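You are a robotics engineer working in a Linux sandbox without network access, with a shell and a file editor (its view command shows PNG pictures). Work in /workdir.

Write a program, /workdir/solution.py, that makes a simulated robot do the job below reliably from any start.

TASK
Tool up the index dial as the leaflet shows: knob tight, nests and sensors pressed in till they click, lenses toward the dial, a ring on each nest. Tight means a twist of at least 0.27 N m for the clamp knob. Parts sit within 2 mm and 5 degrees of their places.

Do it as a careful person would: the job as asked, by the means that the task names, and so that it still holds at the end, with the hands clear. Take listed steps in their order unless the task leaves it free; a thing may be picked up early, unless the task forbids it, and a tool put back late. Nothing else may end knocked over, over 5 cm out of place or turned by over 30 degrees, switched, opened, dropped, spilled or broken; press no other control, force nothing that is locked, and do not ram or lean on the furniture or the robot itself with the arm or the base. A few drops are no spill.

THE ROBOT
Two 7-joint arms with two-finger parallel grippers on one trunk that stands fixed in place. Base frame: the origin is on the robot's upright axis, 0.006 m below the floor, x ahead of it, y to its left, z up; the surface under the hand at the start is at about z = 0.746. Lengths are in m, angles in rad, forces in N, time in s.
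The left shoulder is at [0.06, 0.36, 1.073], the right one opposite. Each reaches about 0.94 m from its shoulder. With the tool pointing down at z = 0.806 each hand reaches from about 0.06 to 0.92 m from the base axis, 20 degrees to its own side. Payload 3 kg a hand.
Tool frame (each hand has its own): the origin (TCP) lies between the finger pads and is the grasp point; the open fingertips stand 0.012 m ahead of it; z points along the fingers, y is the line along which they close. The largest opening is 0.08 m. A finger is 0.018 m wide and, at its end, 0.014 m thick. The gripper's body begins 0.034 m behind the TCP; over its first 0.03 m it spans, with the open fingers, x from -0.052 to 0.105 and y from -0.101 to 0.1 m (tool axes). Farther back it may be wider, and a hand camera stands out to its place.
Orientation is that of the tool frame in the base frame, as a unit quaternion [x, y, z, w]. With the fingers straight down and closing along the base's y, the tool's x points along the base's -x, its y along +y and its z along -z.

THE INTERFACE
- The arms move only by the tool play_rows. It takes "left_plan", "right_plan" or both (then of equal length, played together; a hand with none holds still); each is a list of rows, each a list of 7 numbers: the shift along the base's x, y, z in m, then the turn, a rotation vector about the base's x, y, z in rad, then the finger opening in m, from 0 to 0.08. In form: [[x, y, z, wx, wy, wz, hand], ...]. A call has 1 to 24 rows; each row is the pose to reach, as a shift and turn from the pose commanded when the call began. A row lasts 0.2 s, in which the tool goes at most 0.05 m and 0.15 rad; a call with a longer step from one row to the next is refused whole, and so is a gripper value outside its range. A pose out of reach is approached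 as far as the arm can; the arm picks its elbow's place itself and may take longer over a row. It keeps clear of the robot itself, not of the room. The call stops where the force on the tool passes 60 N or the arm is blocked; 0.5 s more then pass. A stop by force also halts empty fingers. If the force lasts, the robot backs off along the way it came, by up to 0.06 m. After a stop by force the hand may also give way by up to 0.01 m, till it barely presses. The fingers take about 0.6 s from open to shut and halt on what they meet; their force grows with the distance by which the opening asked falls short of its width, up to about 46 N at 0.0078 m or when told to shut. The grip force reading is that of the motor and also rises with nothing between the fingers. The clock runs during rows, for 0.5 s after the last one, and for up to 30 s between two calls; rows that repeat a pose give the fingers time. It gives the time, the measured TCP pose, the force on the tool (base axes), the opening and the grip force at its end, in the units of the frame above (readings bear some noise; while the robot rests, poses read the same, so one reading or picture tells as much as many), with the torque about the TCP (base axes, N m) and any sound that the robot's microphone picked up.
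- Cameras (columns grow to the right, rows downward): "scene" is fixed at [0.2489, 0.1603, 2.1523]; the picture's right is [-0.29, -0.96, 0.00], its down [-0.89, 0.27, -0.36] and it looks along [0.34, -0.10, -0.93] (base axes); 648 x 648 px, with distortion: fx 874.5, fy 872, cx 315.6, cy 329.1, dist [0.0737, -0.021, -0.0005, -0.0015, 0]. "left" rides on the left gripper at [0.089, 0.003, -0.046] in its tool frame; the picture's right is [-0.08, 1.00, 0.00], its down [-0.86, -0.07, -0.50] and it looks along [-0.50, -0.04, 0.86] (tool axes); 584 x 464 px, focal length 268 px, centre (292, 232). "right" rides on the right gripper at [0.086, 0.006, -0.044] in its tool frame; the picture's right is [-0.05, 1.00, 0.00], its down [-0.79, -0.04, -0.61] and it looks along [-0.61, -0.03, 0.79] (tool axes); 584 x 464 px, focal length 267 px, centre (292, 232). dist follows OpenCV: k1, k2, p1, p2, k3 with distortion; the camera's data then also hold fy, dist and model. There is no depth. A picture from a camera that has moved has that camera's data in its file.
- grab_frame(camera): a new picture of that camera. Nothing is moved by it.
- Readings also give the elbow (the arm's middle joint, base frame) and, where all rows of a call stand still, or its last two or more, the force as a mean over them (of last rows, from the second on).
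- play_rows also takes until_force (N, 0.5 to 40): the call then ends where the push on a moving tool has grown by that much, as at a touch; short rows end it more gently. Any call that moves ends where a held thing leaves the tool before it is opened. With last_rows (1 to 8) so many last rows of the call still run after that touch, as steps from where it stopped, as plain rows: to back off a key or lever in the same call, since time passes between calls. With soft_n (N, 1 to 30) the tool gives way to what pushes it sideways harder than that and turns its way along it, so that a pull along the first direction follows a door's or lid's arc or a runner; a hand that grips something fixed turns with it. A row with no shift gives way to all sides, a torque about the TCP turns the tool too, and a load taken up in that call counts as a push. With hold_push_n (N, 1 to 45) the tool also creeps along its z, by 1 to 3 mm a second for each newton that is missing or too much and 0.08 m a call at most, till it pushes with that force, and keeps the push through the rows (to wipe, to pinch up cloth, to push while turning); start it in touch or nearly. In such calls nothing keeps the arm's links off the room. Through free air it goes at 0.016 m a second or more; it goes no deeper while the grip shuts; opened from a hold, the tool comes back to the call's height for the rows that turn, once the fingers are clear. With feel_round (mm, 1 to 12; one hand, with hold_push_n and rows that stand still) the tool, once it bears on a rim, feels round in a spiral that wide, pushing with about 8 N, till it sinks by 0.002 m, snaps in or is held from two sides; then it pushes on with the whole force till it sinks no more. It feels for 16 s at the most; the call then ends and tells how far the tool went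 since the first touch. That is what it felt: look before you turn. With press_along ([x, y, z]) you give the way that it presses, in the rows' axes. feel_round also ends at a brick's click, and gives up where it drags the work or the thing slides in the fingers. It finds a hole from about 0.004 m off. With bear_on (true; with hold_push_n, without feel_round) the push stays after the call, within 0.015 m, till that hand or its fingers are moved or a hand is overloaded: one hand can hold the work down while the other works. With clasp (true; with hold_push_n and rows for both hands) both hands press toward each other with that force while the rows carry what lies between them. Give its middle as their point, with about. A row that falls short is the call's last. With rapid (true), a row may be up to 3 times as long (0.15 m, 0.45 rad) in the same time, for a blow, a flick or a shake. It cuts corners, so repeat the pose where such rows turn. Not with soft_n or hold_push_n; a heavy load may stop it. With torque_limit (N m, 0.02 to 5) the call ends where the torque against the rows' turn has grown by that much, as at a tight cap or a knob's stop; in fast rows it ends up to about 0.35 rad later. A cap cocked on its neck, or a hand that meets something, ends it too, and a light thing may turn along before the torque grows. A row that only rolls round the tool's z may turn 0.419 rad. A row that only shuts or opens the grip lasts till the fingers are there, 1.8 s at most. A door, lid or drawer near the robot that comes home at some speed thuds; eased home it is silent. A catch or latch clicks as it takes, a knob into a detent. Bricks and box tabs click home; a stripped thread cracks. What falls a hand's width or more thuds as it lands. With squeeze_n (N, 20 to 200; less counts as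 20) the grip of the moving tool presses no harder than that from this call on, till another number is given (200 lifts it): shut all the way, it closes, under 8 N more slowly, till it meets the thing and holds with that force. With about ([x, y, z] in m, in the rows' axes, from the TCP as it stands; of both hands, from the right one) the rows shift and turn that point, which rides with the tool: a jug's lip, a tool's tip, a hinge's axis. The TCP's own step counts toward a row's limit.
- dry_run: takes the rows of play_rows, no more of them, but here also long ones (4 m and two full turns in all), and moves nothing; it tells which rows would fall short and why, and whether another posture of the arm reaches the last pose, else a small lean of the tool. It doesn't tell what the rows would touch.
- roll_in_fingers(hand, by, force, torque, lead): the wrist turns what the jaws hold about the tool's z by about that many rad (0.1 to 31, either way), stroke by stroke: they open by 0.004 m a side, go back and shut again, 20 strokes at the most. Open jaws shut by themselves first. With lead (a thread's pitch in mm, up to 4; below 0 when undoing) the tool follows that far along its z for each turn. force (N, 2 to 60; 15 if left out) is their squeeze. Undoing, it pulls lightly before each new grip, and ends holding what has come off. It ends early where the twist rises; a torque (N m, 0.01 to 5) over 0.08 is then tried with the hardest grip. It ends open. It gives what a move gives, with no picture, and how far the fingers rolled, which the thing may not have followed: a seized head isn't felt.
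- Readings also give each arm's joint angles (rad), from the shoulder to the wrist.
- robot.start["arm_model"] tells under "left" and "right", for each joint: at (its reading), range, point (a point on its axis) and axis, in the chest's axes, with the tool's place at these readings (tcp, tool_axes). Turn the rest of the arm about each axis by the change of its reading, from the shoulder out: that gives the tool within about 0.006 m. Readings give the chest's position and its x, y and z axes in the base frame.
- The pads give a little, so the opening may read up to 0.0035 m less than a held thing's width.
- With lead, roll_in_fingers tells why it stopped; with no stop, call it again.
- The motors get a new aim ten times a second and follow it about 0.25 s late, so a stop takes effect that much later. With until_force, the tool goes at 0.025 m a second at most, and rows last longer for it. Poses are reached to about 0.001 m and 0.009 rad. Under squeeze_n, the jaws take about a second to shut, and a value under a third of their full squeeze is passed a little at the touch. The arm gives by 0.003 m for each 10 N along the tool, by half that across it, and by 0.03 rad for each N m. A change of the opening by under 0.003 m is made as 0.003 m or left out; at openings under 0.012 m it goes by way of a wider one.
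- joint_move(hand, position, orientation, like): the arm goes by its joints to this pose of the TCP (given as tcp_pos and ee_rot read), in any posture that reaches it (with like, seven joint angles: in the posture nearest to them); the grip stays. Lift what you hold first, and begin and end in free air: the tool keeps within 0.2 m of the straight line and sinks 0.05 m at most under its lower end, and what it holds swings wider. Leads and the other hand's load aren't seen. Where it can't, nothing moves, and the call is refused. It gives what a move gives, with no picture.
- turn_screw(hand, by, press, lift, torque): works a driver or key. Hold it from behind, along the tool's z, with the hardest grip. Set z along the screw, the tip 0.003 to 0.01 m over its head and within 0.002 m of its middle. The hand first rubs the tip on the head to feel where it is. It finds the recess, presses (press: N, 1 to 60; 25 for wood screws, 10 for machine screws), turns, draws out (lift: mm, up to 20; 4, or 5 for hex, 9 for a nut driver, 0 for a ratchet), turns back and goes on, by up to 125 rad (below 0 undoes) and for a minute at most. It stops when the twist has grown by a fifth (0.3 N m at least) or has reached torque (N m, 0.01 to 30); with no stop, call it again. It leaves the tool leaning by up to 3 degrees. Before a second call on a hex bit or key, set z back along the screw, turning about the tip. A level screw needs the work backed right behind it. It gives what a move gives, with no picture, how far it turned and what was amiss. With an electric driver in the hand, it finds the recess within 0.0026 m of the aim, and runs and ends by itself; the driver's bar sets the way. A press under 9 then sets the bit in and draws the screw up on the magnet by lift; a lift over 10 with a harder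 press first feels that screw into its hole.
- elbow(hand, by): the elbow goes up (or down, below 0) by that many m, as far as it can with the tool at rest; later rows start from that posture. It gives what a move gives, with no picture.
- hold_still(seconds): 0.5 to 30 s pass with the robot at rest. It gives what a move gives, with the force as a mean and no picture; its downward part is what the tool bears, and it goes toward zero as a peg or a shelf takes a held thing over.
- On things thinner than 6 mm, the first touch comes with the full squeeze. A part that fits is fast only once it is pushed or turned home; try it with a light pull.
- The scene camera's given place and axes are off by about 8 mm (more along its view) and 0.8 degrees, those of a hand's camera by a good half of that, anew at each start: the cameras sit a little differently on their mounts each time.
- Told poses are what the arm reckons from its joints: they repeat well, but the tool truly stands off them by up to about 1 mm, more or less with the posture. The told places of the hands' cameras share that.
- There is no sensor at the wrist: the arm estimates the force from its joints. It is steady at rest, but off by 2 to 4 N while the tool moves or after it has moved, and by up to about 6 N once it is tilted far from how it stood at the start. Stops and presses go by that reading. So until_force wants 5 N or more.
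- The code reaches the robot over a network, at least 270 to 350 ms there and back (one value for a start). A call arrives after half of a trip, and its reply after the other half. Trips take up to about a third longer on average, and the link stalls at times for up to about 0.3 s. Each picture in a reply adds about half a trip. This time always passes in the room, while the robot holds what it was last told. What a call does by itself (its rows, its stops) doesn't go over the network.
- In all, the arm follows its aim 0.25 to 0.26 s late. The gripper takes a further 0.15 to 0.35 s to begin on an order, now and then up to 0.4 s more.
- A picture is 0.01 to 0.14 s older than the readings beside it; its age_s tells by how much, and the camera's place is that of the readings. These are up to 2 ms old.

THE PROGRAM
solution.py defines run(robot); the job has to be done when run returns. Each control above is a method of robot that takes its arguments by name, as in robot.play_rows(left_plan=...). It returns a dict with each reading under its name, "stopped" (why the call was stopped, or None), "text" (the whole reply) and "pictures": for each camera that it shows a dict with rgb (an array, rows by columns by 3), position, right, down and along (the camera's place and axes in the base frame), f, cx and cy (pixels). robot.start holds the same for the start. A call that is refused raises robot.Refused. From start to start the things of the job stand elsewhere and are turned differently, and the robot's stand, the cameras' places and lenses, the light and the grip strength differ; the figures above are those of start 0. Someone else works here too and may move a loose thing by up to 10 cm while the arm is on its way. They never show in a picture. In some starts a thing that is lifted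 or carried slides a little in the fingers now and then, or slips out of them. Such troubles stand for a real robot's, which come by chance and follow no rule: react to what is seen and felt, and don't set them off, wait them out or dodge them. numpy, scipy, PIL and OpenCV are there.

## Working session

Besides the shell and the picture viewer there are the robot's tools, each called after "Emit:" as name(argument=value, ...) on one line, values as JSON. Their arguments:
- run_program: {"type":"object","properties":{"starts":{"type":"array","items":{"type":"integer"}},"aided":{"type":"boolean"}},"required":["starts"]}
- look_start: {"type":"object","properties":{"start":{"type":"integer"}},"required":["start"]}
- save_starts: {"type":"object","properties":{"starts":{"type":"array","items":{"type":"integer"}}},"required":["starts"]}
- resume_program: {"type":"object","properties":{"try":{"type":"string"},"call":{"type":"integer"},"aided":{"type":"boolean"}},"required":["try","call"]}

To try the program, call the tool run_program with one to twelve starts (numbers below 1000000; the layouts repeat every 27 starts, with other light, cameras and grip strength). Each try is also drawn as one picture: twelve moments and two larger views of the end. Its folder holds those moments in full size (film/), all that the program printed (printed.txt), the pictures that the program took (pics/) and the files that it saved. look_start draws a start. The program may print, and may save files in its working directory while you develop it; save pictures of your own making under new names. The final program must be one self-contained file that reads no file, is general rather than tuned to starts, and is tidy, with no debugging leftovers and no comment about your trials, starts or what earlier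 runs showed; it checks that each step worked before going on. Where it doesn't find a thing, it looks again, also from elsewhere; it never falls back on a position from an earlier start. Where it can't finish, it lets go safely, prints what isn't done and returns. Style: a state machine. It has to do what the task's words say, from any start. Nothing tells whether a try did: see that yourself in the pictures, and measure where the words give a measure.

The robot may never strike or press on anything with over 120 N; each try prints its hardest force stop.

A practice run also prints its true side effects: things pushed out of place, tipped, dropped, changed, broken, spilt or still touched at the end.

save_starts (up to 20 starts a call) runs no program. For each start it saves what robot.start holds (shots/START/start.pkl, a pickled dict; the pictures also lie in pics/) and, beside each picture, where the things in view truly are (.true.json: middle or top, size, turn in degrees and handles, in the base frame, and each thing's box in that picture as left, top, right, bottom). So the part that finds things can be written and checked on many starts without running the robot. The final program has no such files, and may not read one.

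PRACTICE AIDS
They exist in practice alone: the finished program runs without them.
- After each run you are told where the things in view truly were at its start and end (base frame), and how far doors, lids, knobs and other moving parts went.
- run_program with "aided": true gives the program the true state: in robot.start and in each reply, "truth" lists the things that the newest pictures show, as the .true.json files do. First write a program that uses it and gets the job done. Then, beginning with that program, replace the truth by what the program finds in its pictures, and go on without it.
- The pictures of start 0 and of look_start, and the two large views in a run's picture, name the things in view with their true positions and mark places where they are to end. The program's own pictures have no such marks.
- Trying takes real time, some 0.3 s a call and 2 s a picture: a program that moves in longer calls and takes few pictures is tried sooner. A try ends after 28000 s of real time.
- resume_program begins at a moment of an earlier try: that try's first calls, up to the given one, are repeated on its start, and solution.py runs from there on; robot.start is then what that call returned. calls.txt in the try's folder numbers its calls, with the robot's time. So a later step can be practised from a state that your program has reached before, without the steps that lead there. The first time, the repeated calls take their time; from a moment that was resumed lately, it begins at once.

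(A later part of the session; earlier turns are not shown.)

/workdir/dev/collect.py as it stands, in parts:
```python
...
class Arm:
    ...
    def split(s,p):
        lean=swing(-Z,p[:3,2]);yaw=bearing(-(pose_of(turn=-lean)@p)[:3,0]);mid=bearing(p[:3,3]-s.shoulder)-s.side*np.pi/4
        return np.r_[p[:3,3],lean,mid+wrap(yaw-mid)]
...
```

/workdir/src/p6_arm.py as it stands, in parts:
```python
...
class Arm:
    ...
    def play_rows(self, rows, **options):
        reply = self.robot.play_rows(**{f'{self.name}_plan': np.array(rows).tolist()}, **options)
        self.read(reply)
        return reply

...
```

```bash
cd /workdir; grep -n -B2 -A2 roll_in runs/027_start2706/calls.txt | cut -c1-200; for d in runs/02[67]_*; do echo $d $(grep -c roll_in $d/calls.txt); done; grep -h "roll_in" runs/025_*/log.txt | cut -c1-330 | head -30
```

```text
260-260 576.9 s play_rows
261-261 578.0 s play_rows
262:262 605.7 s roll_in_fingers
263:263 608.0 s roll_in_fingers
264:264 610.4 s roll_in_fingers
265:265 612.7 s roll_in_fingers
266:266 615.0 s roll_in_fingers
267:267 617.3 s roll_in_fingers
268-268 619.1 s hold_still
269-269 621.0 s hold_still
--
297-297 674.8 s play_rows
298-298 675.8 s play_rows
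299:299 703.2 s roll_in_fingers
300:300 705.5 s roll_in_fingers
301:301 707.8 s roll_in_fingers
302:302 710.2 s roll_in_fingers
303:303 712.5 s roll_in_fingers
304:304 714.9 s roll_in_fingers
305-305 716.7 s hold_still
306-306 717.9 s play_rows
--
352-352 832.6 s play_rows
353-353 833.7 s play_rows
354:354 903.8 s roll_in_fingers
355:355 973.4 s roll_in_fingers
356:356 1014.6 s roll_in_fingers
357-357 1015.8 s play_rows
358-358 1017.0 s play_rows
runs/026_start1098 3
runs/026_start1099 3
runs/026_start1100 3
runs/026_start1101 3
runs/026_start1102 3
runs/026_start1103 3
runs/026_start1104 3
runs/026_start1105 3
runs/026_start1106 3
runs/027_start2700 3
runs/027_start2701 3
runs/027_start2702 3
runs/027_start2703 3
runs/027_start2704 3
runs/027_start2705 3
runs/027_start2706 15
runs/027_start2707 3
runs/027_start2708 3
[234 581s]    >> roll_in_fingers fingers rolled: 18.151 | strokes: 7
[235 650s]    >> roll_in_fingers fingers rolled: 16.232 | strokes: 6
[236 690s]    >> roll_in_fingers fingers rolled: 3.648 | strokes: 4 | stopped: the twist at the wrist rose to the torque asked for
[297 693s]    >> roll_in_fingers fingers rolled: 18.675 | strokes: 7
[298 761s]    >> roll_in_fingers fingers rolled: 15.708 | strokes: 6
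[299 801s]    >> roll_in_fingers fingers rolled: 3.456 | strokes: 4 | stopped: the twist at the wrist rose to the torque asked for
[243 658s]    >> roll_in_fingers fingers rolled: 18.5 | strokes: 7
[244 725s]    >> roll_in_fingers fingers rolled: 15.533 | strokes: 6
[245 762s]    >> roll_in_fingers fingers rolled: 4.084 | strokes: 4 | stopped: the twist at the wrist rose to the torque asked for
[289 674s]    >> roll_in_fingers fingers rolled: 18.675 | strokes: 7
[290 744s]    >> roll_in_fingers fingers rolled: 15.708 | strokes: 6
[291 784s]    >> roll_in_fingers fingers rolled: 3.63 | strokes: 4 | stopped: the twist at the wrist rose to the torque asked for
[296 734s]    >> roll_in_fingers fingers rolled: 18.675 | strokes: 7
[297 803s]    >> roll_in_fingers fingers rolled: 15.708 | strokes: 6
[298 843s]    >> roll_in_fingers fingers rolled: 4.555 | strokes: 4 | stopped: the twist at the wrist rose to the torque asked for
[201 510s]    >> roll_in_fingers fingers rolled: 18.85 | strokes: 7
[202 581s]    >> roll_in_fingers fingers rolled: 15.708 | strokes: 6
[203 620s]    >> roll_in_fingers fingers rolled: 3.63 | strokes: 4 | stopped: the twist at the wrist rose to the torque asked for
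[246 629s]    >> roll_in_fingers fingers rolled: 18.85 | strokes: 7
[247 696s]    >> roll_in_fingers fingers rolled: 15.708 | strokes: 6
[248 735s]    >> roll_in_fingers fingers rolled: 3.822 | strokes: 4 | stopped: the twist at the wrist rose to the torque asked for
[259 613s]    >> roll_in_fingers fingers rolled: 18.5 | strokes: 7
[260 682s]    >> roll_in_fingers fingers rolled: 15.708 | strokes: 6
[261 723s]    >> roll_in_fingers fingers rolled: 4.608 | strokes: 4 | stopped: the twist at the wrist rose to the torque asked for
[280 670s]    >> roll_in_fingers fingers rolled: 18.5 | strokes: 7
[281 740s]    >> roll_in_fingers fingers rolled: 15.708 | strokes: 6
[282 780s]    >> roll_in_fingers fingers rolled: 4.363 | strokes: 4 | stopped: the twist at the wrist rose to the torque asked for
```

```bash
cd /workdir; cat dev/hooks.py
```

```text
# ======== practice hooks (not part of the solution) ========
import pickle, time, traceback, sys
np.set_printoptions(precision=1, suppress=True, linewidth=200)
cv2.setNumThreads(1)
_LOG = open('log.txt', 'w'); _S = dict(t=0, n=0, truth=[], job=None, pics=0); _SNAP = []; _VIEWS = []
def L(*a): print(f"[{_S['n']} {_S['t']:.0f}s]", *a, file=_LOG, flush=True)
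class _Robot:
    def __init__(s, r): s.r = r; s.start = r.start; s.Refused = r.Refused
    def __getattr__(s, name):
        def call(**k):
            _S['n'] += 1
            o = getattr(s.r, name)(**k); _S['t'] = o.get('t', _S['t'])
            if name == 'elbow': L('   elbow', k['hand'], _S.get('q' + k['hand']), np.array(o[k['hand'] + '_joint angles']))
            for n in ('left', 'right'):
                if n + '_joint angles' in o: _S['q' + n] = np.array(o[n + '_joint angles'])
                if n + '_plan' in k and sys._getframe(3).f_code.co_name == 'push_down': _S.setdefault('push', []).append('%.1f(%.0f,%.0f,%.0f)' % ((o[n + '_tcp_pos'][2] * 1000) % 100, *o[n + '_wrist_force']))
            if name == 'elbow': pass
            elif name == 'grab_frame': _S['truth'] = o.get('truth') or []
            else:
                extra = [l for l in o['text'].split('\n') if not l.startswith(('t:', 'left_', 'right_', 'chest', 'left joints', 'right joints', 'stops so far')) and 'as was asked' not in l and l.strip()]
                if extra: L('   >>', name, ' | '.join(extra)[:400])
            return o
        return call
def _err(t):
    names = {'dial plate': 'dial plate', 'dowel': 'pull dowel', 'washer': 'thick washer', 'ring': 'sample ring', 'sensor': 'ring sensor', 'knob': 'clamp knob', 'nest': 'ring nest'}
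    c = [a for a in _S['truth'] if a['name'] == names.get(t.kind.name) and norm(t.middle - a['centre']) < .02]
    return f"est-true {(t.middle - c[0]['centre']) * 1000} tilt {tilt_of(t.pose) / DEG:.1f}/{c[0]['tilt']}" if c else ''
def _wrap(owner, name, after):
    f = getattr(owner, name) if not isinstance(owner, dict) else owner[name]
    @functools.wraps(f)
    def g(*a, **k):
        r = f(*a, **k); after(r, *a, **k); return r
    if isinstance(owner, dict): owner[name] = g
    else: setattr(owner, name, g)
def _lean(p): return round(180 - tilt_of(p) / DEG)
def _state(name):
    f = getattr(Job, name)
    @functools.wraps(f)
    def g(s):
        L('==', name, s.part.kind.name if s.part else '', f'cpu {time.process_time():.0f}')
        if s.bench: _SNAP.append((_S['n'], name, [(t.kind.name, t.pose) for t in s.bench.things], s.bench.things.index(s.part) if s.part in s.bench.things else None, [s.bench.things.index(q.part) if q.part else None for q in s.seats], [(a.pose, a.gap, a.load_pose if a.load else None) for a in s.arms], [list(a.failed) for a in s.arms]))
        try: r = f(s)
        except Exception as e: L('!! TROUBLE', repr(e)); raise
        w = s.way
        if name == 'choose' and w and s.seat and r.__name__ not in ('resume', 'finish', 'drag'):
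            L(f"   {s.part.kind.name} at {s.part.middle * 1000} tilt {tilt_of(s.part.pose) / DEG:.0f}: {w.arm.name} {w.step} w{w.grip.width * 1000:.0f} c{w.grip.cost:.1f} tcp {w.grip.pose[:3, 3] * 1000} lean {_lean(w.pick.pose) if w.pick else '-'},{_lean(w.end.pose)} open {w.pick.opening * 1000 if w.pick else 0:.0f} to {w.goal[:3, 3] * 1000}")
        if name in ('survey', 'search'): L('   stock', len(s.bench.things), 'z', round(s.bench.height, 4))
        return r
    setattr(Job, name, g)
for _n in 'survey search choose study resume pick put_down hand_over look_at_load insert tighten press check inspect recover finish drag line_up'.split():
    if hasattr(Job, _n): _state(_n)
def _arm(tag):
    def after(r, a, *x, **k):
        j = _S['job']; h = ''
        if j.seat and j.indexer.part and j.part and norm((j.seat.pose - a.pose)[:2, 3]) < .04:
            h = f"rel {((a.load.pose if a.load else a.pose) - j.seat.pose)[:3, 3] * 1000}"
        L(f"   {tag} {r if r is not None else ''} {h} lag {(a.pose - a.aim)[:3, 3] * 1000} F {a.force} gap {a.gap * 1000:.1f}", *_S.pop('push', []))
    return after
for _n in 'feel_to feel_round push_down grip screw_on'.split(): _wrap(Arm, _n, _arm(_n))
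def _look(v, a):
    v.n = len(_VIEWS); _VIEWS.append((_S['n'], a.name, cv2.imencode('.jpg', v.rgb, [1, 97])[1], v.told, v.focal, v.centre, a.gap, _S['truth']))
_wrap(Arm, 'look', _look)
_fit = fit_pose
def fit_pose(thing, views, *a, **k):
    p = thing.pose; r = _fit(thing, views, *a, **k); fr = sys._getframe(1)
    if fr.f_code.co_name.startswith('<'): fr = fr.f_back
    who = fr.f_code.co_name
    if who in ('confirm_part', 'base_shift', 'is_seated', 'check') or (who == 'refit_load' and thing is _S['job'].part):
        L(f"   {who} {thing.kind.name} v{[getattr(v, 'n', -1) for v in views]} share {r:.2f} col {colour_match(thing, views, a[0] if a else k['others'])[0][0]:.2f} moved {(thing.middle - thing.at(p).middle) * 1000} {turn_between(p, thing.pose) / DEG} {_err(thing)}")
    return r
_wrap(Job, 'refit_load', lambda r, s, arm, views: s.way and (arm is s.way.arm or s.way.next_grip) and L(f"   load best off plan {np.array(offset(arm.load, arm.pose @ inv((s.way.grip if arm is s.way.arm else s.way.next_grip).pose)))} {_err(arm.load)}"))
def run(robot):
    job = _S['job'] = Job(_Robot(robot))
    try: job.run()
    except Exception: L('!! CRASH', traceback.format_exc()); print(traceback.format_exc()[-600:])
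    L('end', f'cpu {time.process_time():.0f}')
    b = job.bench
    pickle.dump(dict(start={k: v for k, v in robot.start.items() if k not in ('left', 'right', 'scene')}, snaps=_SNAP, views=_VIEWS, cams=[vars(a.camera) for a in job.arms], bench=b and (b.height, b.bare, b.inland)), open('dump.pkl', 'wb'))
```

```bash
cd /workdir; cmp solution.py data/sol_026.py && cat > solution.py <<'E'
def run(robot):
    print(robot.start['text'])
    for i in range(2):
        hand = min(('left','right'), key=lambda h: robot.start[h+'_finger_gap'])
        r = robot.roll_in_fingers(hand=hand, by=31, force=20, torque=0.5, lead=1.25)
        print('\n'.join(l for l in r['text'].split('\n') if not l.startswith(('chest', 'right' if hand=='left' else 'left'))))
    robot.grab_frame(camera=hand)
E
sed -n 240,360p runs/027_start2706/calls.txt | awk '{printf "%s:%s:%s ", $1,$2,$4}' | sed 's/play_rows/p/g'
```

```text
240:538.8:p 241:540.0:p 242:540.3:grab_frame 243:544.1:p 244:545.7:p 245:547.4:elbow 246:552.3:p 247:554.5:p 248:554.8:grab_frame 249:556.0:p 250:560.6:p 251:560.9:grab_frame 252:563.0:p 253:565.1:p 254:566.3:p 255:568.0:elbow 256:571.5:p 257:571.8:grab_frame 258:573.0:p 259:574.9:p 260:576.9:p 261:578.0:p 262:605.7:roll_in_fingers 263:608.0:roll_in_fingers 264:610.4:roll_in_fingers 265:612.7:roll_in_fingers 266:615.0:roll_in_fingers 267:617.3:roll_in_fingers 268:619.1:hold_still 269:621.0:hold_still 270:622.2:p 271:623.6:p 272:625.3:p 273:627.9:p 274:628.1:grab_frame 275:632.5:p 276:632.8:grab_frame 277:634.2:elbow 278:639.2:p 279:640.6:p 280:642.0:elbow 281:647.4:p 282:647.7:grab_frame 283:652.2:p 284:652.5:grab_frame 285:655.1:p 286:658.1:p 287:658.4:grab_frame 288:659.6:p 289:664.2:p 290:664.5:grab_frame 291:666.1:p 292:668.1:p 293:669.3:p 294:670.9:p 295:671.2:grab_frame 296:672.5:p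 297:674.8:p 298:675.8:p 299:703.2:roll_in_fingers 300:705.5:roll_in_fingers 301:707.8:roll_in_fingers 302:710.2:roll_in_fingers 303:712.5:roll_in_fingers 304:714.9:roll_in_fingers 305:716.7:hold_still 306:717.9:p 307:719.8:hold_still 308:721.4:p 309:724.0:p 310:724.3:grab_frame 311:728.8:p 312:729.1:grab_frame 313:733.9:p 314:738.2:p 315:738.5:grab_frame 316:741.5:p 317:741.8:grab_frame 318:764.4:p 319:765.8:p 320:767.4:p 321:769.5:elbow 322:774.2:p 323:774.5:grab_frame 324:775.7:p 325:780.4:p 326:780.7:grab_frame 327:782.3:p 328:784.3:p 329:785.5:p 330:786.6:elbow 331:791.5:p 332:794.7:p 333:796.4:p 334:801.4:p 335:802.9:p 336:803.2:grab_frame 337:803.6:grab_frame 338:805.0:p 339:809.6:p 340:811.6:p 341:812.8:p 342:814.0:p 343:814.3:grab_frame 344:814.8:grab_frame 345:820.0:p 346:821.6:p 347:822.9:elbow 348:827.6:p 349:827.9:grab_frame 350:829.1:p 351:830.8:p 352:832.6:p 353:833.7:p 354:903.8:roll_in_fingers 355:973.4:roll_in_fingers 356:1014.6:roll_in_fingers 357:1015.8:p 358:1017.0:p 359:1017.4:grab_frame 360:1020.2:p 
```

Emit:
resume_program(try="027_start2706", call=261, aided=false)

```text
start 2706: the program ran to its end; ended at 609 s after 3 calls; force stops 0; side effects: none; picture: runs/028_start2706/film.png
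truly, at the start (base frame, m): dial plate middle [0.724, 0.186, 0.743], turned -99.0 degrees; pull dowel middle [0.763, 0.297, 0.749], turned 18.0 degrees; pull dowel middle [0.653, 0.05, 0.749], turned 143.0 degrees; thick washer middle [0.584, 0.366, 0.735], turned 157.0 degrees; sample ring middle [0.706, -0.175, 0.75], turned -9.0 degrees; sample ring middle [0.76, -0.149, 0.75], turned -78.0 degrees; sample ring middle [0.73, -0.227, 0.75], turned 40.0 degrees; sample ring middle [0.785, -0.202, 0.75], turned 104.0 degrees; sample ring middle [0.755, -0.28, 0.75], turned -65.0 degrees; sample ring middle [0.809, -0.254, 0.75], turned -65.0 degrees; ring sensor middle [0.667, 0.367, 0.738], turned 116.0 degrees; ring sensor middle [0.47, 0.181, 0.738], turned 57.0 degrees; clamp knob middle [0.515, 0.422, 0.745], turned -42.0 degrees; ring nest middle [0.499, 0.023, 0.747], turned 175.0 degrees; ring nest middle [0.457, -0.271, 0.747], turned 91.0 degrees; ring nest middle [0.509, -0.138, 0.747], turned 83.0 degrees
truly, at the end (base frame, m): dial plate middle [0.62, -0.034, 0.807], turned -93.0 degrees; pull dowel middle [0.66, -0.036, 0.803], turned 54.0 degrees; pull dowel middle [0.581, -0.033, 0.803], turned 76.0 degrees; thick washer middle [0.62, -0.034, 0.825], turned 159.0 degrees; sample ring middle [0.706, -0.175, 0.75], turned -9.0 degrees; sample ring middle [0.76, -0.149, 0.75], turned -78.0 degrees; sample ring middle [0.73, -0.227, 0.75], turned 40.0 degrees; sample ring middle [0.785, -0.202, 0.75], turned 104.0 degrees; sample ring middle [0.755, -0.28, 0.75], turned -65.0 degrees; sample ring middle [0.809, -0.254, 0.75], turned -65.0 degrees; ring sensor middle [0.667, 0.367, 0.738], turned 116.0 degrees; ring sensor middle [0.47, 0.181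, 0.738], turned 57.0 degrees; clamp knob middle [0.563, -0.108, 0.817], turned 166.0 degrees; ring nest middle [0.499, 0.023, 0.747], turned 175.0 degrees; ring nest middle [0.509, -0.138, 0.747], turned 83.0 degrees; ring nest middle [0.731, -0.377, 0.747], turned 90.0 degrees
t: 578.0
left_tcp_pos: [0.2203, 0.6203, 1.103]
left_ee_rot: [-0.002, 1.0, -0.001, -0.001]
left_wrist_force: [0.3, -0.4, -0.4]
left_torque: [-0.01, 0.14, 0.08]
left_finger_gap: 0.049
left_gripper_force: 0.0
left_joint angles: [-0.483, -0.902, -0.44, 2.683, -0.351, 1.33, -0.675]
left_elbow: [-0.1351, 0.2971, 1.3271]
right_tcp_pos: [0.6206, -0.0353, 0.8611]
right_ee_rot: [-0.62, 0.784, -0.001, -0.014]
right_wrist_force: [-2.6, 2.3, 5.2]
right_torque: [0.28, 0.03, -0.01]
right_finger_gap: 0.0371
right_gripper_force: 54.0
right_joint angles: [0.538, 0.578, -0.012, 1.806, 0.0, 0.785, -0.813]
right_elbow: [0.2682, -0.2368, 1.293]
right joints allow a turn about the tool's z of: [3.316, -3.316]
chest position: [0.0003, -0.0001, 1.073]
chest axes: [[1.0, 0.0, -0.0002], [0.0, 1.0, -0.0001], [0.0002, 0.0001, 1.0]]
t: 605.7
right_tcp_pos: [0.6182, -0.0372, 0.8621]
right_ee_rot: [-0.683, 0.73, 0.001, -0.026]
right_wrist_force: [-0.4, -1.8, 1.7]
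right_mean force: [-0.45, -1.8, 1.72]
right_torque: [0.18, -0.08, 0.07]
right_finger_gap: 0.0
right_gripper_force: 27.8
right_joint angles: [0.438, 0.581, 0.098, 1.796, -0.086, 0.822, -0.927]
right_elbow: [0.2759, -0.2501, 1.2921]
fingers rolled: 2.967
strokes: 2
stopped: the grip shut on nothing
t: 608.0
right_tcp_pos: [0.6181, -0.0372, 0.8621]
right_ee_rot: [-0.683, 0.73, 0.001, -0.026]
right_wrist_force: [-0.5, -1.8, 1.8]
right_mean force: [-0.44, -1.79, 1.72]
right_torque: [0.19, -0.09, 0.08]
right_finger_gap: 0.0
right_gripper_force: 26.6
right_joint angles: [0.438, 0.581, 0.098, 1.796, -0.086, 0.822, -0.927]
right_elbow: [0.2759, -0.2501, 1.2921]
fingers rolled: 0.0
strokes: 0
stopped: the jaws are shut, and hold nothing
```

```bash
cd /workdir; cat > solution.py <<'E'
import numpy as np
def run(robot):
    r = robot.grab_frame(camera='right')
    r = robot.grab_frame(camera='scene')
    for t in r['truth']:
        if t['name'] in ('clamp knob','thick washer','dial plate') or 'index' in t['name']: print({k:v for k,v in t.items() if k!='box'})
E
grep -h -A9 "== insert knob" runs/025_*/log.txt | grep -E "insert knob|feel_to|push_down|feel_round|load best|base_shift" | cut -c1-230; grep -n -i -B1 -A8 "^KNOB" src/p3_things.py; grep -n -i -A6 "^WASHER" src/p3_things.py;  grep -n -A32 "^class Kind" src/p3_things.py
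```

```text
[226 499s] == insert knob cpu 118
[229 505s]    load best off plan [0.9 0.1] est-true [ 0.4 -0.9  0.7] tilt 0.1/0
[229 505s]    base_shift dial plate v[44] share 0.61 col 0.93 moved [ 0.2  0.7 -0.6] [ 0.  -0.  -0.1] est-true [0.  0.3 0.2] tilt 0.0/0
[231 508s]    feel_to True rel [0.8 0.8 7.3] lag [ 0.6 -0.   0. ] F [ 1.4 -2.  -0.8] gap 37.1
[233 511s]    push_down  rel [0.8 0.8 7.3] lag [0.5 0.1 0. ] F [ 1.7 -0.7 -0.1] gap 37.1 74.9(2,-2,9) 74.9(2,-1,-0)
[288 608s] == insert knob cpu 73
[292 615s]    load best off plan [0.5 0.3] est-true [ 1.4  2.5 -0.1] tilt 0.1/0
[292 615s]    base_shift dial plate v[59] share 0.65 col 0.98 moved [-0.7  0.4 -0.6] [ 0.  -0.   0.2] est-true [-0.7 -0.2 -0.5] tilt 0.0/0
[294 619s]    feel_to True rel [0.2 0.9 7.1] lag [ 0.9  0.6 -0. ] F [-0.3 -0.8  0.2] gap 37.0
[296 622s]    push_down  rel [0.3 0.9 7.1] lag [0.5 0.6 0. ] F [-0.5 -1.1  0.5] gap 37.0 69.4(2,-0,8) 69.4(-0,-1,0)
[236 580s] == insert knob cpu 150
[238 585s]    load best off plan [0.8 0.1] est-true [ 3.7 -1.4 -0.7] tilt 0.1/1
[238 585s]    base_shift dial plate v[51] share 0.60 col 0.72 moved [-0.  -0.1 -0.2] [-0.   0.  -0.1] est-true [ 0.7  0.7 -0.4] tilt 0.0/0
[240 588s]    feel_to True rel [ 0.6 -2.3  7.4] lag [ 0.5 -2.1 -0. ] F [ 0.  -1.1  2.2] gap 37.4
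[242 591s]    push_down  rel [ 0.7 -2.3  7.4] lag [-0.7 -0.3  0. ] F [-5.5  2.4  4.3] gap 37.4 68.9(6,-7,10) 68.9(-6,2,4)
[282 592s] == insert knob cpu 101
[284 596s]    load best off plan [0.8 0.1] est-true [-0.9  1.9 -0.5] tilt 0.3/1
[284 596s]    base_shift dial plate v[57] share 0.62 col 0.86 moved [-0.3 -0.  -0.3] [-0. -0.  0.] est-true [-1.5 -1.  -0. ] tilt 0.0/0
[286 600s]    feel_to True rel [0.5 0.1 6.8] lag [0.8 0.2 0. ] F [-1.1  0.3 -0.1] gap 37.1
[288 602s]    push_down  rel [0.5 0.1 6.8] lag [0.3 0.  0. ] F [-1.7  1.2 -0.7] gap 37.1 78.9(3,2,8) 78.9(-2,1,-1)
[289 653s] == insert knob cpu 145
[291 658s]    load best off plan [0.7 0.2] est-true [ 1.2  0.7 -0.5] tilt 0.3/0
[291 658s]    base_shift dial plate v[60] share 0.63 col 0.97 moved [ 0.2  1.2 -0.1] [-0. -0. -0.] est-true [ 0.5  0.2 -0.6] tilt 0.0/0
[293 661s]    feel_to True rel [0.2 0.2 7.5] lag [-0.1 -1.   0. ] F [-1.1 -2.4 -2.5] gap 37.1
[295 663s]    push_down  rel [0.2 0.2 7.5] lag [-0.1 -0.4  0. ] F [-0.4 -0.7 -1.9] gap 37.1 71.6(-1,-0,8) 71.6(-0,-1,-2)
[194 430s] == insert knob cpu 89
[196 435s]    load best off plan [0.4 0.1] est-true [ 2.3  0.8 -0.2] tilt 0.2/0
[196 435s]    base_shift dial plate v[42] share 0.67 col 0.98 moved [-0.   0.2 -0.6] [-0.  -0.   0.2] est-true [ 0.2 -0.3  0.3] tilt 0.0/0
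[198 438s]    feel_to True rel [0.5 0.1 7. ] lag [ 0.5  0.  -0. ] F [ 0.2 -0.5 -0.1] gap 37.0
[200 441s]    push_down  rel [0.5 0.2 7. ] lag [0.5 0.  0. ] F [ 0.1 -0.2  0.5] gap 37.0 82.6(-0,-0,10) 82.6(0,-0,0)
[239 550s] == insert knob cpu 116
[241 554s]    load best off plan [0.7 0.1] est-true [ 2.2 -2.2 -0.5] tilt 0.1/0
[241 554s]    base_shift dial plate v[49] share 0.67 col 0.99 moved [-0.1  0.1 -0.2] [-0.  -0.   0.2] est-true [ 0.5  0.9 -0.7] tilt 0.0/0
[243 558s]    feel_to True rel [-0.2 -0.9  7.4] lag [ 0.  -0.9 -0. ] F [2.  0.  2.8] gap 37.1
[245 561s]    push_down  rel [-0.2 -0.8  7.4] lag [-0.2 -0.8  0. ] F [ 0.3 -2.2  2.7] gap 37.1 67.1(2,-2,12) 67.1(0,-2,3)
[252 533s] == insert knob cpu 94
[254 537s]    load best off plan [0.4 0.4] est-true [ 2.4 -1.8  0.7] tilt 0.1/0
[254 537s]    base_shift dial plate v[48] share 0.63 col 0.95 moved [-0.6  0.  -0.6] [-0. -0. -0.] est-true [-0.8  0.3  0.2] tilt 0.0/0
[256 540s]    feel_to True rel [ 0.2 -0.1  6.7] lag [ 0.8 -0.  -0. ] F [1.2 0.  0.4] gap 37.1
[258 543s]    push_down  rel [ 0.2 -0.   6.7] lag [ 0.2 -0.   0. ] F [0.9 0.5 0.4] gap 37.1 76.0(4,-0,8) 76.0(1,0,0)
[272 588s] == insert knob cpu 117
[274 593s]    load best off plan [0.8 0.1] est-true [ 1.7 -1.4 -0.5] tilt 0.1/0
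[274 593s]    base_shift dial plate v[55] share 0.60 col 0.91 moved [-0.2  0.3  0.1] [-0.  -0.  -0.3] est-true [1.4 1.1 0.1] tilt 0.0/0
[276 596s]    feel_to True rel [-0.3 -0.   8.1] lag [-0.1 -0.3  0. ] F [ 0.  -0.7 -0.2] gap 37.1
[279 601s]    push_down  rel [-0.8 -0.9  7.5] lag [ 0.  -0.8  0. ] F [ 2.7 -5.7 -2.2] gap 37.1 75.2(1,-3,6) 75.2(-2,-0,10) 75.2(3,-6,-2)
167-    fits=spins(15), is_round=True, either_way_up=True, entry=20, lead_in=4)
168:KNOB = Kind(
169-    'knob',
170-    Shape(Prism(circle(8), 0, 16.6, BLACK), Prism(circle(17, lobes=2.5), 16.6, 28.5, BLACK, 0.7)),
171-    attitudes((0, 180), (0, 18, 36, 54)) + attitudes((55, 90, 140), ALL_ROUND, (36,)), BLACK,
172-    holds=[Hold(22, 38, spins(36)), Hold(7, 16, spins(18), 1)],
173-    fits=spins(15), most_lean=10, entry=10.5, lead_in=0.8, push=10)
174-SENSOR = Kind(
175-    'sensor',
176-    Shape(Prism(rectangle(15.6, 24), 10, 44, YELLOW),
163:WASHER = Kind(
164-    'washer', Shape(Prism(circle(17), 0, 8.8, YELLOW, 0.6, [(4.3, 0, 0)])),
165-    attitudes() + attitudes((35, 80), ALL_ROUND), YELLOW,
166-    holds=[Hold(4.6, 34, spins(15)), Hold(7, 34, spins(15), 0.5)],
167-    fits=spins(15), is_round=True, either_way_up=True, entry=20, lead_in=4)
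168-KNOB = Kind(
169-    'knob',
73:class Kind:
74-    name: str
75-    shape: Shape
76-    lies: list = ()       # the attitudes it may be found in, the usual one first
77-    shade: int = METAL    # the shade that gives a small part away
78-    twins: list = ()      # turns that only its details tell apart
79-    holds: list = ()
80-    fits: list = ()       # the ways round in which it fits its seat
81-    rests: list = tuple(spins(30))  # the attitudes in which it may be put on the table
82-    is_round: bool = False
83-    either_way_up: bool = False
84-    most_lean: float = 46  # of the tool at the seat, in degrees
85-    entry: float = 0      # how far above its seat it begins to go in, in mm
86-    lead_in: float = 2.5  # how much farther it has to go to be surely in, in mm
87-    push: float = 18      # the push that takes it home, in N
88-    pressed: bool = False
89-
90-    @property
91-    def stands(self):
92-        """Whether it can be put on the table the same way up as in its seat."""
93-        return tilt_of(self.rests[0]) < 0.1
94-
95-    @functools.cached_property
96-    def telling(self):
97-        """The points that have the shade which gives the part away."""
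98-        return self.shape.skin[self.shape.skin_shades == self.shade, 0]
99-
100-
101-class Thing:
102-    def __init__(self, kind, pose):
103-        self.kind, self.shape, self.pose = kind, kind.shape, pose
104-
105-    @property
```

Emit:
resume_program(try="027_start2706", call=261, aided=true)

```text
start 2706: the program ran to its end; ended at 579 s after 2 calls; force stops 0; side effects: dial knob is still touched; picture: runs/029_start2706/film.png
truly, at the start (base frame, m): dial plate middle [0.724, 0.186, 0.743], turned -99.0 degrees; pull dowel middle [0.763, 0.297, 0.749], turned 18.0 degrees; pull dowel middle [0.653, 0.05, 0.749], turned 143.0 degrees; thick washer middle [0.584, 0.366, 0.735], turned 157.0 degrees; sample ring middle [0.706, -0.175, 0.75], turned -9.0 degrees; sample ring middle [0.76, -0.149, 0.75], turned -78.0 degrees; sample ring middle [0.73, -0.227, 0.75], turned 40.0 degrees; sample ring middle [0.785, -0.202, 0.75], turned 104.0 degrees; sample ring middle [0.755, -0.28, 0.75], turned -65.0 degrees; sample ring middle [0.809, -0.254, 0.75], turned -65.0 degrees; ring sensor middle [0.667, 0.367, 0.738], turned 116.0 degrees; ring sensor middle [0.47, 0.181, 0.738], turned 57.0 degrees; clamp knob middle [0.515, 0.422, 0.745], turned -42.0 degrees; ring nest middle [0.499, 0.023, 0.747], turned 175.0 degrees; ring nest middle [0.457, -0.271, 0.747], turned 91.0 degrees; ring nest middle [0.509, -0.138, 0.747], turned 83.0 degrees
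truly, at the end (base frame, m): dial plate middle [0.62, -0.034, 0.807], turned -93.0 degrees; pull dowel middle [0.66, -0.036, 0.803], turned 54.0 degrees; pull dowel middle [0.581, -0.033, 0.803], turned 76.0 degrees; thick washer middle [0.62, -0.034, 0.825], turned 159.0 degrees; sample ring middle [0.706, -0.175, 0.75], turned -9.0 degrees; sample ring middle [0.76, -0.149, 0.75], turned -78.0 degrees; sample ring middle [0.73, -0.227, 0.75], turned 40.0 degrees; sample ring middle [0.785, -0.202, 0.75], turned 104.0 degrees; sample ring middle [0.755, -0.28, 0.75], turned -65.0 degrees; sample ring middle [0.809, -0.254, 0.75], turned -65.0 degrees; ring sensor middle [0.667, 0.367, 0.738], turned 116.0 degrees; ring sensor middle [0.47, 0.181, 0.738], turned 57.0 degrees; clamp knob middle [0.62, -0.036, 0.851], turned -103.0 degrees; ring nest middle [0.499, 0.023, 0.747], turned 175.0 degrees; ring nest middle [0.509, -0.138, 0.747], turned 83.0 degrees; ring nest middle [0.731, -0.377, 0.747], turned 90.0 degrees
{'name': 'dial plate', 'centre': [0.62, -0.034, 0.807], 'size': [0.19, 0.19, 0.026], 'yaw': -93.0, 'tilt': 0, 'foot_top_z': [0.794, 0.82]}
{'name': 'thick washer', 'centre': [0.62, -0.034, 0.825], 'size': [0.034, 0.034, 0.009], 'yaw': 159.0, 'tilt': 0, 'foot_top_z': [0.82, 0.829]}
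{'name': 'clamp knob', 'centre': [0.62, -0.036, 0.851], 'size': [0.037, 0.038, 0.029], 'yaw': -103.0, 'tilt': 0, 'foot_top_z': [0.837, 0.866]}
```

View /workdir/runs/028_start2706/film.png

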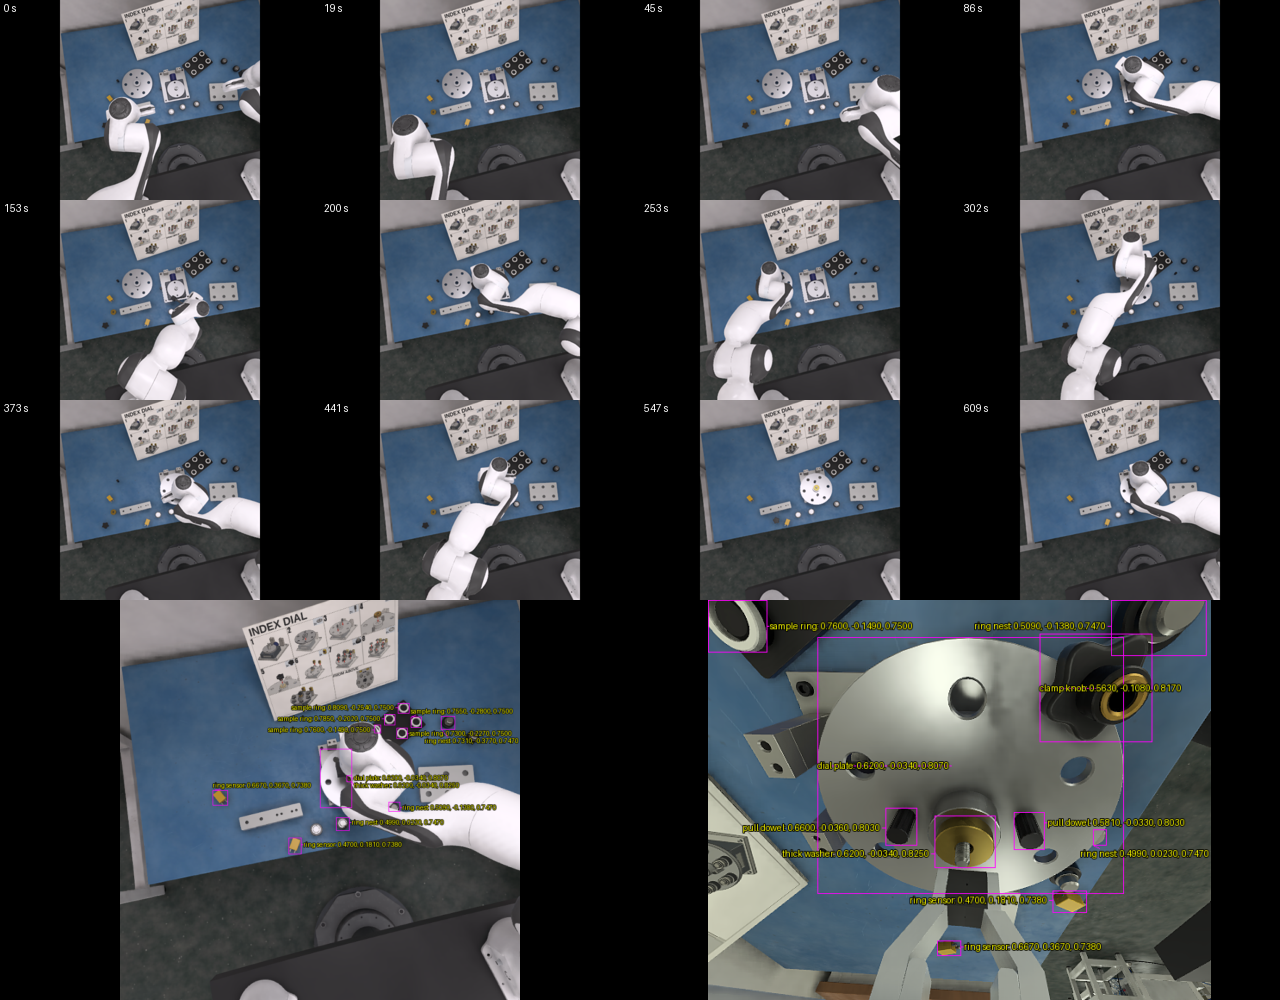

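```bash
cd /workdir; cat > solution.py <<'E'
import numpy as np
def run(robot):
    def show(tag, r):
        t = [t for t in robot.grab_frame(camera='right')['truth'] if t['name']=='clamp knob']
        print(tag, r['right_tcp_pos'], r['right_ee_rot'], r['right_wrist_force'], r['right_torque'], r['right_finger_gap'], r['stopped'], [l for l in r['text'].split('\n') if not l.startswith(('left','right','chest','t:'))], t and (t[0]['centre'], t[0]['yaw'], t[0]['tilt'], t[0]['foot_top_z']))
    show('start', robot.start)
    show('roll', robot.roll_in_fingers(hand='right', by=2.5, force=20, torque=0.5, lead=1.25))
    show('wait', robot.hold_still(seconds=2))
E
```

```text
(no output)
```

Emit:
resume_program(try="027_start2706", call=261, aided=true)

```text
start 2706: the program ran to its end; ended at 590 s after 5 calls; force stops 0; side effects: none; picture: runs/030_start2706/film.png
truly, at the start (base frame, m): dial plate middle [0.724, 0.186, 0.743], turned -99.0 degrees; pull dowel middle [0.763, 0.297, 0.749], turned 18.0 degrees; pull dowel middle [0.653, 0.05, 0.749], turned 143.0 degrees; thick washer middle [0.584, 0.366, 0.735], turned 157.0 degrees; sample ring middle [0.706, -0.175, 0.75], turned -9.0 degrees; sample ring middle [0.76, -0.149, 0.75], turned -78.0 degrees; sample ring middle [0.73, -0.227, 0.75], turned 40.0 degrees; sample ring middle [0.785, -0.202, 0.75], turned 104.0 degrees; sample ring middle [0.755, -0.28, 0.75], turned -65.0 degrees; sample ring middle [0.809, -0.254, 0.75], turned -65.0 degrees; ring sensor middle [0.667, 0.367, 0.738], turned 116.0 degrees; ring sensor middle [0.47, 0.181, 0.738], turned 57.0 degrees; clamp knob middle [0.515, 0.422, 0.745], turned -42.0 degrees; ring nest middle [0.499, 0.023, 0.747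], turned 175.0 degrees; ring nest middle [0.457, -0.271, 0.747], turned 91.0 degrees; ring nest middle [0.509, -0.138, 0.747], turned 83.0 degrees
truly, at the end (base frame, m): dial plate middle [0.62, -0.034, 0.807], turned -93.0 degrees; pull dowel middle [0.66, -0.036, 0.803], turned 54.0 degrees; pull dowel middle [0.581, -0.033, 0.803], turned 76.0 degrees; thick washer middle [0.62, -0.034, 0.825], turned 159.0 degrees; sample ring middle [0.706, -0.175, 0.75], turned -9.0 degrees; sample ring middle [0.76, -0.149, 0.75], turned -78.0 degrees; sample ring middle [0.73, -0.227, 0.75], turned 40.0 degrees; sample ring middle [0.785, -0.202, 0.75], turned 104.0 degrees; sample ring middle [0.755, -0.28, 0.75], turned -65.0 degrees; sample ring middle [0.809, -0.254, 0.75], turned -65.0 degrees; ring sensor middle [0.667, 0.367, 0.738], turned 116.0 degrees; ring sensor middle [0.47, 0.181, 0.738], turned 57.0 degrees; clamp knob middle [0.445, -0.113, 0.749], turned -36.0 degrees; ring nest middle [0.499, 0.023, 0.747], turned 175.0 degrees; ring nest middle [0.457, -0.271, 0.747], turned 91.0 degrees; ring nest middle [0.48, -0.234, 0.747], turned -43.0 degrees
start [0.6206, -0.0353, 0.8611] [-0.62, 0.784, -0.001, -0.014] [-2.6, 2.3, 5.2] [0.28, 0.03, -0.01] 0.0371 None [] ([0.62, -0.036, 0.851], -103.0, 0, [0.837, 0.866])
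roll [0.609, -0.0397, 0.866] [0.548, 0.832, -0.079, -0.03] [-0.7, 0.1, 0.9] [0.03, -0.01, -0.14] 0.0576 None ['fingers rolled: 2.496', 'strokes: 2'] ([0.445, -0.113, 0.749], -36.0, 90, [0.73, 0.767])
wait [0.609, -0.0397, 0.866] [0.548, 0.832, -0.079, -0.03] [-0.5, 0.2, 0.8] [0.01, 0.01, -0.12] 0.0576 None [] ([0.445, -0.113, 0.749], -36.0, 90, [0.73, 0.767])
```

```bash
cd /workdir; cat > solution.py <<'E'
import numpy as np
def run(robot):
    def show(tag, r):
        t = [t for t in robot.grab_frame(camera='right')['truth'] if t['name']=='clamp knob']
        print(tag, r['right_tcp_pos'], r['right_ee_rot'], r['right_wrist_force'], r['right_torque'], r['right_finger_gap'], [l[-60:] for l in r['text'].split('\n') if not l.startswith(('left','right_','chest','t:'))], t and (t[0]['centre'], t[0]['yaw'], t[0]['tilt'], t[0]['foot_top_z']))
    g = 0.0286
    for i in range(3):
        show('turn', robot.play_rows(right_plan=[[0,0,-0.00005*k,0,0,-0.125*k,g] for k in range(1,9)]))
    show('pull', robot.play_rows(right_plan=[[0,0,0.001*k,0,0,0,g] for k in range(1,5)]))
    show('back', robot.play_rows(right_plan=[[0,0,-0.001*k,0,0,0,g] for k in range(1,5)]))
    show('roll', robot.roll_in_fingers(hand='right', by=6, force=20, torque=0.5, lead=1.25))
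E
```

```text
(no output)
```

Emit:
resume_program(try="027_start2706", call=261, aided=true)

```text
start 2706: the program ran to its end; ended at 623 s after 12 calls; force stops 0; side effects: none; picture: runs/031_start2706/film.png
truly, at the start (base frame, m): dial plate middle [0.724, 0.186, 0.743], turned -99.0 degrees; pull dowel middle [0.763, 0.297, 0.749], turned 18.0 degrees; pull dowel middle [0.653, 0.05, 0.749], turned 143.0 degrees; thick washer middle [0.584, 0.366, 0.735], turned 157.0 degrees; sample ring middle [0.706, -0.175, 0.75], turned -9.0 degrees; sample ring middle [0.76, -0.149, 0.75], turned -78.0 degrees; sample ring middle [0.73, -0.227, 0.75], turned 40.0 degrees; sample ring middle [0.785, -0.202, 0.75], turned 104.0 degrees; sample ring middle [0.755, -0.28, 0.75], turned -65.0 degrees; sample ring middle [0.809, -0.254, 0.75], turned -65.0 degrees; ring sensor middle [0.667, 0.367, 0.738], turned 116.0 degrees; ring sensor middle [0.47, 0.181, 0.738], turned 57.0 degrees; clamp knob middle [0.515, 0.422, 0.745], turned -42.0 degrees; ring nest middle [0.499, 0.023, 0.747], turned 175.0 degrees; ring nest middle [0.457, -0.271, 0.747], turned 91.0 degrees; ring nest middle [0.509, -0.138, 0.747], turned 83.0 degrees
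truly, at the end (base frame, m): dial plate middle [0.62, -0.034, 0.807], turned -93.0 degrees; pull dowel middle [0.66, -0.036, 0.803], turned 54.0 degrees; pull dowel middle [0.581, -0.033, 0.803], turned 76.0 degrees; thick washer middle [0.62, -0.034, 0.825], turned 159.0 degrees; sample ring middle [0.706, -0.175, 0.75], turned -9.0 degrees; sample ring middle [0.76, -0.149, 0.75], turned -78.0 degrees; sample ring middle [0.73, -0.227, 0.75], turned 40.0 degrees; sample ring middle [0.785, -0.202, 0.75], turned 104.0 degrees; sample ring middle [0.755, -0.28, 0.75], turned -65.0 degrees; sample ring middle [0.809, -0.254, 0.75], turned -65.0 degrees; ring sensor middle [0.667, 0.367, 0.738], turned 116.0 degrees; ring sensor middle [0.47, 0.181, 0.738], turned 57.0 degrees; clamp knob middle [0.621, -0.033, 0.849], turned 100.0 degrees; ring nest middle [0.499, 0.023, 0.747], turned 175.0 degrees; ring nest middle [0.457, -0.271, 0.747], turned 91.0 degrees; ring nest middle [0.509, -0.138, 0.747], turned 83.0 degrees
turn [0.6199, -0.0347, 0.8612] [-0.17, 0.985, 0.006, -0.012] [1.6, 5.8, -1.9] [-0.44, -0.29, 0.03] 0.0371 ["t joints allow a turn about the tool's z of: [2.443, -4.363]"] ([0.619, -0.035, 0.851], -161.0, 0, [0.836, 0.866])
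turn [0.62, -0.0338, 0.861] [0.322, 0.947, 0.011, -0.008] [7.8, 10.9, -4.6] [-0.96, 0.57, -0.09] 0.0371 ["t joints allow a turn about the tool's z of: [1.396, -5.411]"] ([0.62, -0.034, 0.851], 142.0, 0, [0.836, 0.865])
turn [0.6207, -0.0336, 0.8609] [0.738, 0.674, 0.016, -0.004] [8.7, 9.9, -1.6] [-0.26, 0.92, 0.02] 0.0371 ["t joints allow a turn about the tool's z of: [0.349, -6.283]"] ([0.621, -0.033, 0.851], 85.0, 0, [0.836, 0.865])
pull [0.6207, -0.0336, 0.8609] [0.738, 0.674, 0.016, -0.004] [6.8, 9.5, -8.3] [0.09, 0.01, 0.16] 0.0371 ["t joints allow a turn about the tool's z of: [0.349, -6.283]"] ([0.621, -0.033, 0.851], 85.0, 0, [0.836, 0.865])
back [0.6207, -0.0336, 0.8609] [0.738, 0.674, 0.016, -0.004] [6.3, 9.2, -2.6] [-0.09, 0.41, -0.01] 0.0371 ["t joints allow a turn about the tool's z of: [0.349, -6.283]"] ([0.621, -0.033, 0.851], 85.0, 0, [0.836, 0.865])
roll [0.6207, -0.0328, 0.8596] [0.637, 0.77, 0.013, 0.002] [-0.9, 0.0, -0.2] [-0.03, -0.08, 0.08] 0.0579 ['fingers rolled: 6.004', 'strokes: 3'] ([0.621, -0.033, 0.849], 100.0, 0, [0.835, 0.864])
```

```bash
cd /workdir; cat > solution.py <<'E'
import numpy as np
def run(robot):
    def show(tag, r):
        print(tag, r['right_tcp_pos'], r['right_wrist_force'], r['right_torque'], r['stopped'])
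    g = 0.0286
    for i in range(7):
        show('pull', robot.play_rows(right_plan=[[0,0,0.001*k,0,0,0,g] for k in range(1,5)]))
        robot.play_rows(right_plan=[[0,0,-0.001*k,0,0,0,g] for k in range(1,5)])
        a = [0.2, 0.4, 0.7, 1.0, -2.5, 1.5, 1.5][i]
        n = int(abs(a)/0.125)+1
        show(f'turn {a}', robot.play_rows(right_plan=[[0,0,0,0,0,-a/n*k,g] for k in range(1,n+1)]))
    show('pull', robot.play_rows(right_plan=[[0,0,0.001*k,0,0,0,g] for k in range(1,5)]))
E
```

```text
(no output)
```

Emit:
resume_program(try="027_start2706", call=261, aided=true)

```text
start 2706: the program ran to its end; ended at 622 s after 22 calls; force stops 0; side effects: dial knob is still touched; picture: runs/032_start2706/film.png
truly, at the start (base frame, m): dial plate middle [0.724, 0.186, 0.743], turned -99.0 degrees; pull dowel middle [0.763, 0.297, 0.749], turned 18.0 degrees; pull dowel middle [0.653, 0.05, 0.749], turned 143.0 degrees; thick washer middle [0.584, 0.366, 0.735], turned 157.0 degrees; sample ring middle [0.706, -0.175, 0.75], turned -9.0 degrees; sample ring middle [0.76, -0.149, 0.75], turned -78.0 degrees; sample ring middle [0.73, -0.227, 0.75], turned 40.0 degrees; sample ring middle [0.785, -0.202, 0.75], turned 104.0 degrees; sample ring middle [0.755, -0.28, 0.75], turned -65.0 degrees; sample ring middle [0.809, -0.254, 0.75], turned -65.0 degrees; ring sensor middle [0.667, 0.367, 0.738], turned 116.0 degrees; ring sensor middle [0.47, 0.181, 0.738], turned 57.0 degrees; clamp knob middle [0.515, 0.422, 0.745], turned -42.0 degrees; ring nest middle [0.499, 0.023, 0.747], turned 175.0 degrees; ring nest middle [0.457, -0.271, 0.747], turned 91.0 degrees; ring nest middle [0.509, -0.138, 0.747], turned 83.0 degrees
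truly, at the end (base frame, m): dial plate middle [0.62, -0.034, 0.807], turned -93.0 degrees; pull dowel middle [0.66, -0.036, 0.803], turned 54.0 degrees; pull dowel middle [0.581, -0.033, 0.803], turned 76.0 degrees; thick washer middle [0.62, -0.034, 0.825], turned 159.0 degrees; sample ring middle [0.706, -0.175, 0.75], turned -9.0 degrees; sample ring middle [0.76, -0.149, 0.75], turned -78.0 degrees; sample ring middle [0.73, -0.227, 0.75], turned 40.0 degrees; sample ring middle [0.785, -0.202, 0.75], turned 104.0 degrees; sample ring middle [0.755, -0.28, 0.75], turned -65.0 degrees; sample ring middle [0.809, -0.254, 0.75], turned -65.0 degrees; ring sensor middle [0.667, 0.367, 0.738], turned 116.0 degrees; ring sensor middle [0.47, 0.181, 0.738], turned 57.0 degrees; clamp knob middle [0.622, -0.034, 0.851], turned 10.0 degrees; ring nest middle [0.499, 0.023, 0.747], turned 175.0 degrees; ring nest middle [0.457, -0.271, 0.747], turned 91.0 degrees; ring nest middle [0.509, -0.138, 0.747], turned 83.0 degrees
pull [0.619, -0.0367, 0.8655] [-0.6, 1.0, 0.2] [-0.13, 0.01, 0.01] None
turn 0.2 [0.62, -0.0357, 0.8618] [3.3, 3.2, 0.9] [0.06, -0.2, 0.06] None
pull [0.6191, -0.0366, 0.8652] [-0.4, -1.5, -1.2] [0.14, 0.05, 0.06] None
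turn 0.4 [0.6191, -0.0361, 0.8622] [-0.3, 0.0, 3.2] [-0.19, 0.09, 0.2] None
pull [0.6197, -0.0363, 0.8652] [-1.3, -0.3, -0.2] [0.1, -0.06, 0.15] None
turn 0.7 [0.6185, -0.0347, 0.8621] [-2.5, 2.6, 3.2] [-0.08, 0.2, 0.01] None
pull [0.6195, -0.0367, 0.8652] [-1.1, 0.1, 0.0] [-0.07, 0.04, -0.08] None
turn 1.0 [0.6191, -0.0331, 0.8622] [1.1, 6.5, 2.1] [0.09, -0.11, 0.11] None
pull [0.6193, -0.0365, 0.8654] [0.0, 0.3, -0.1] [-0.09, -0.04, -0.15] None
turn -2.5 [0.6198, -0.0355, 0.862] [1.3, 3.9, -1.3] [-0.34, -0.26, -1.36] None
pull [0.6192, -0.0367, 0.8647] [-0.2, 0.5, -0.8] [0.05, 0.03, 0.17] None
turn 1.5 [0.6195, -0.0333, 0.862] [1.5, 7.4, 0.3] [0.1, -0.02, 0.16] None
pull [0.6195, -0.0333, 0.862] [5.7, 7.9, -7.5] [0.18, -0.28, 0.07] None
turn 1.5 [0.6216, -0.0329, 0.8615] [11.6, 12.0, -3.2] [-0.12, 0.66, 0.13] None
pull [0.6216, -0.0329, 0.8615] [10.8, 11.4, -9.8] [0.16, -0.32, 0.12] None
```

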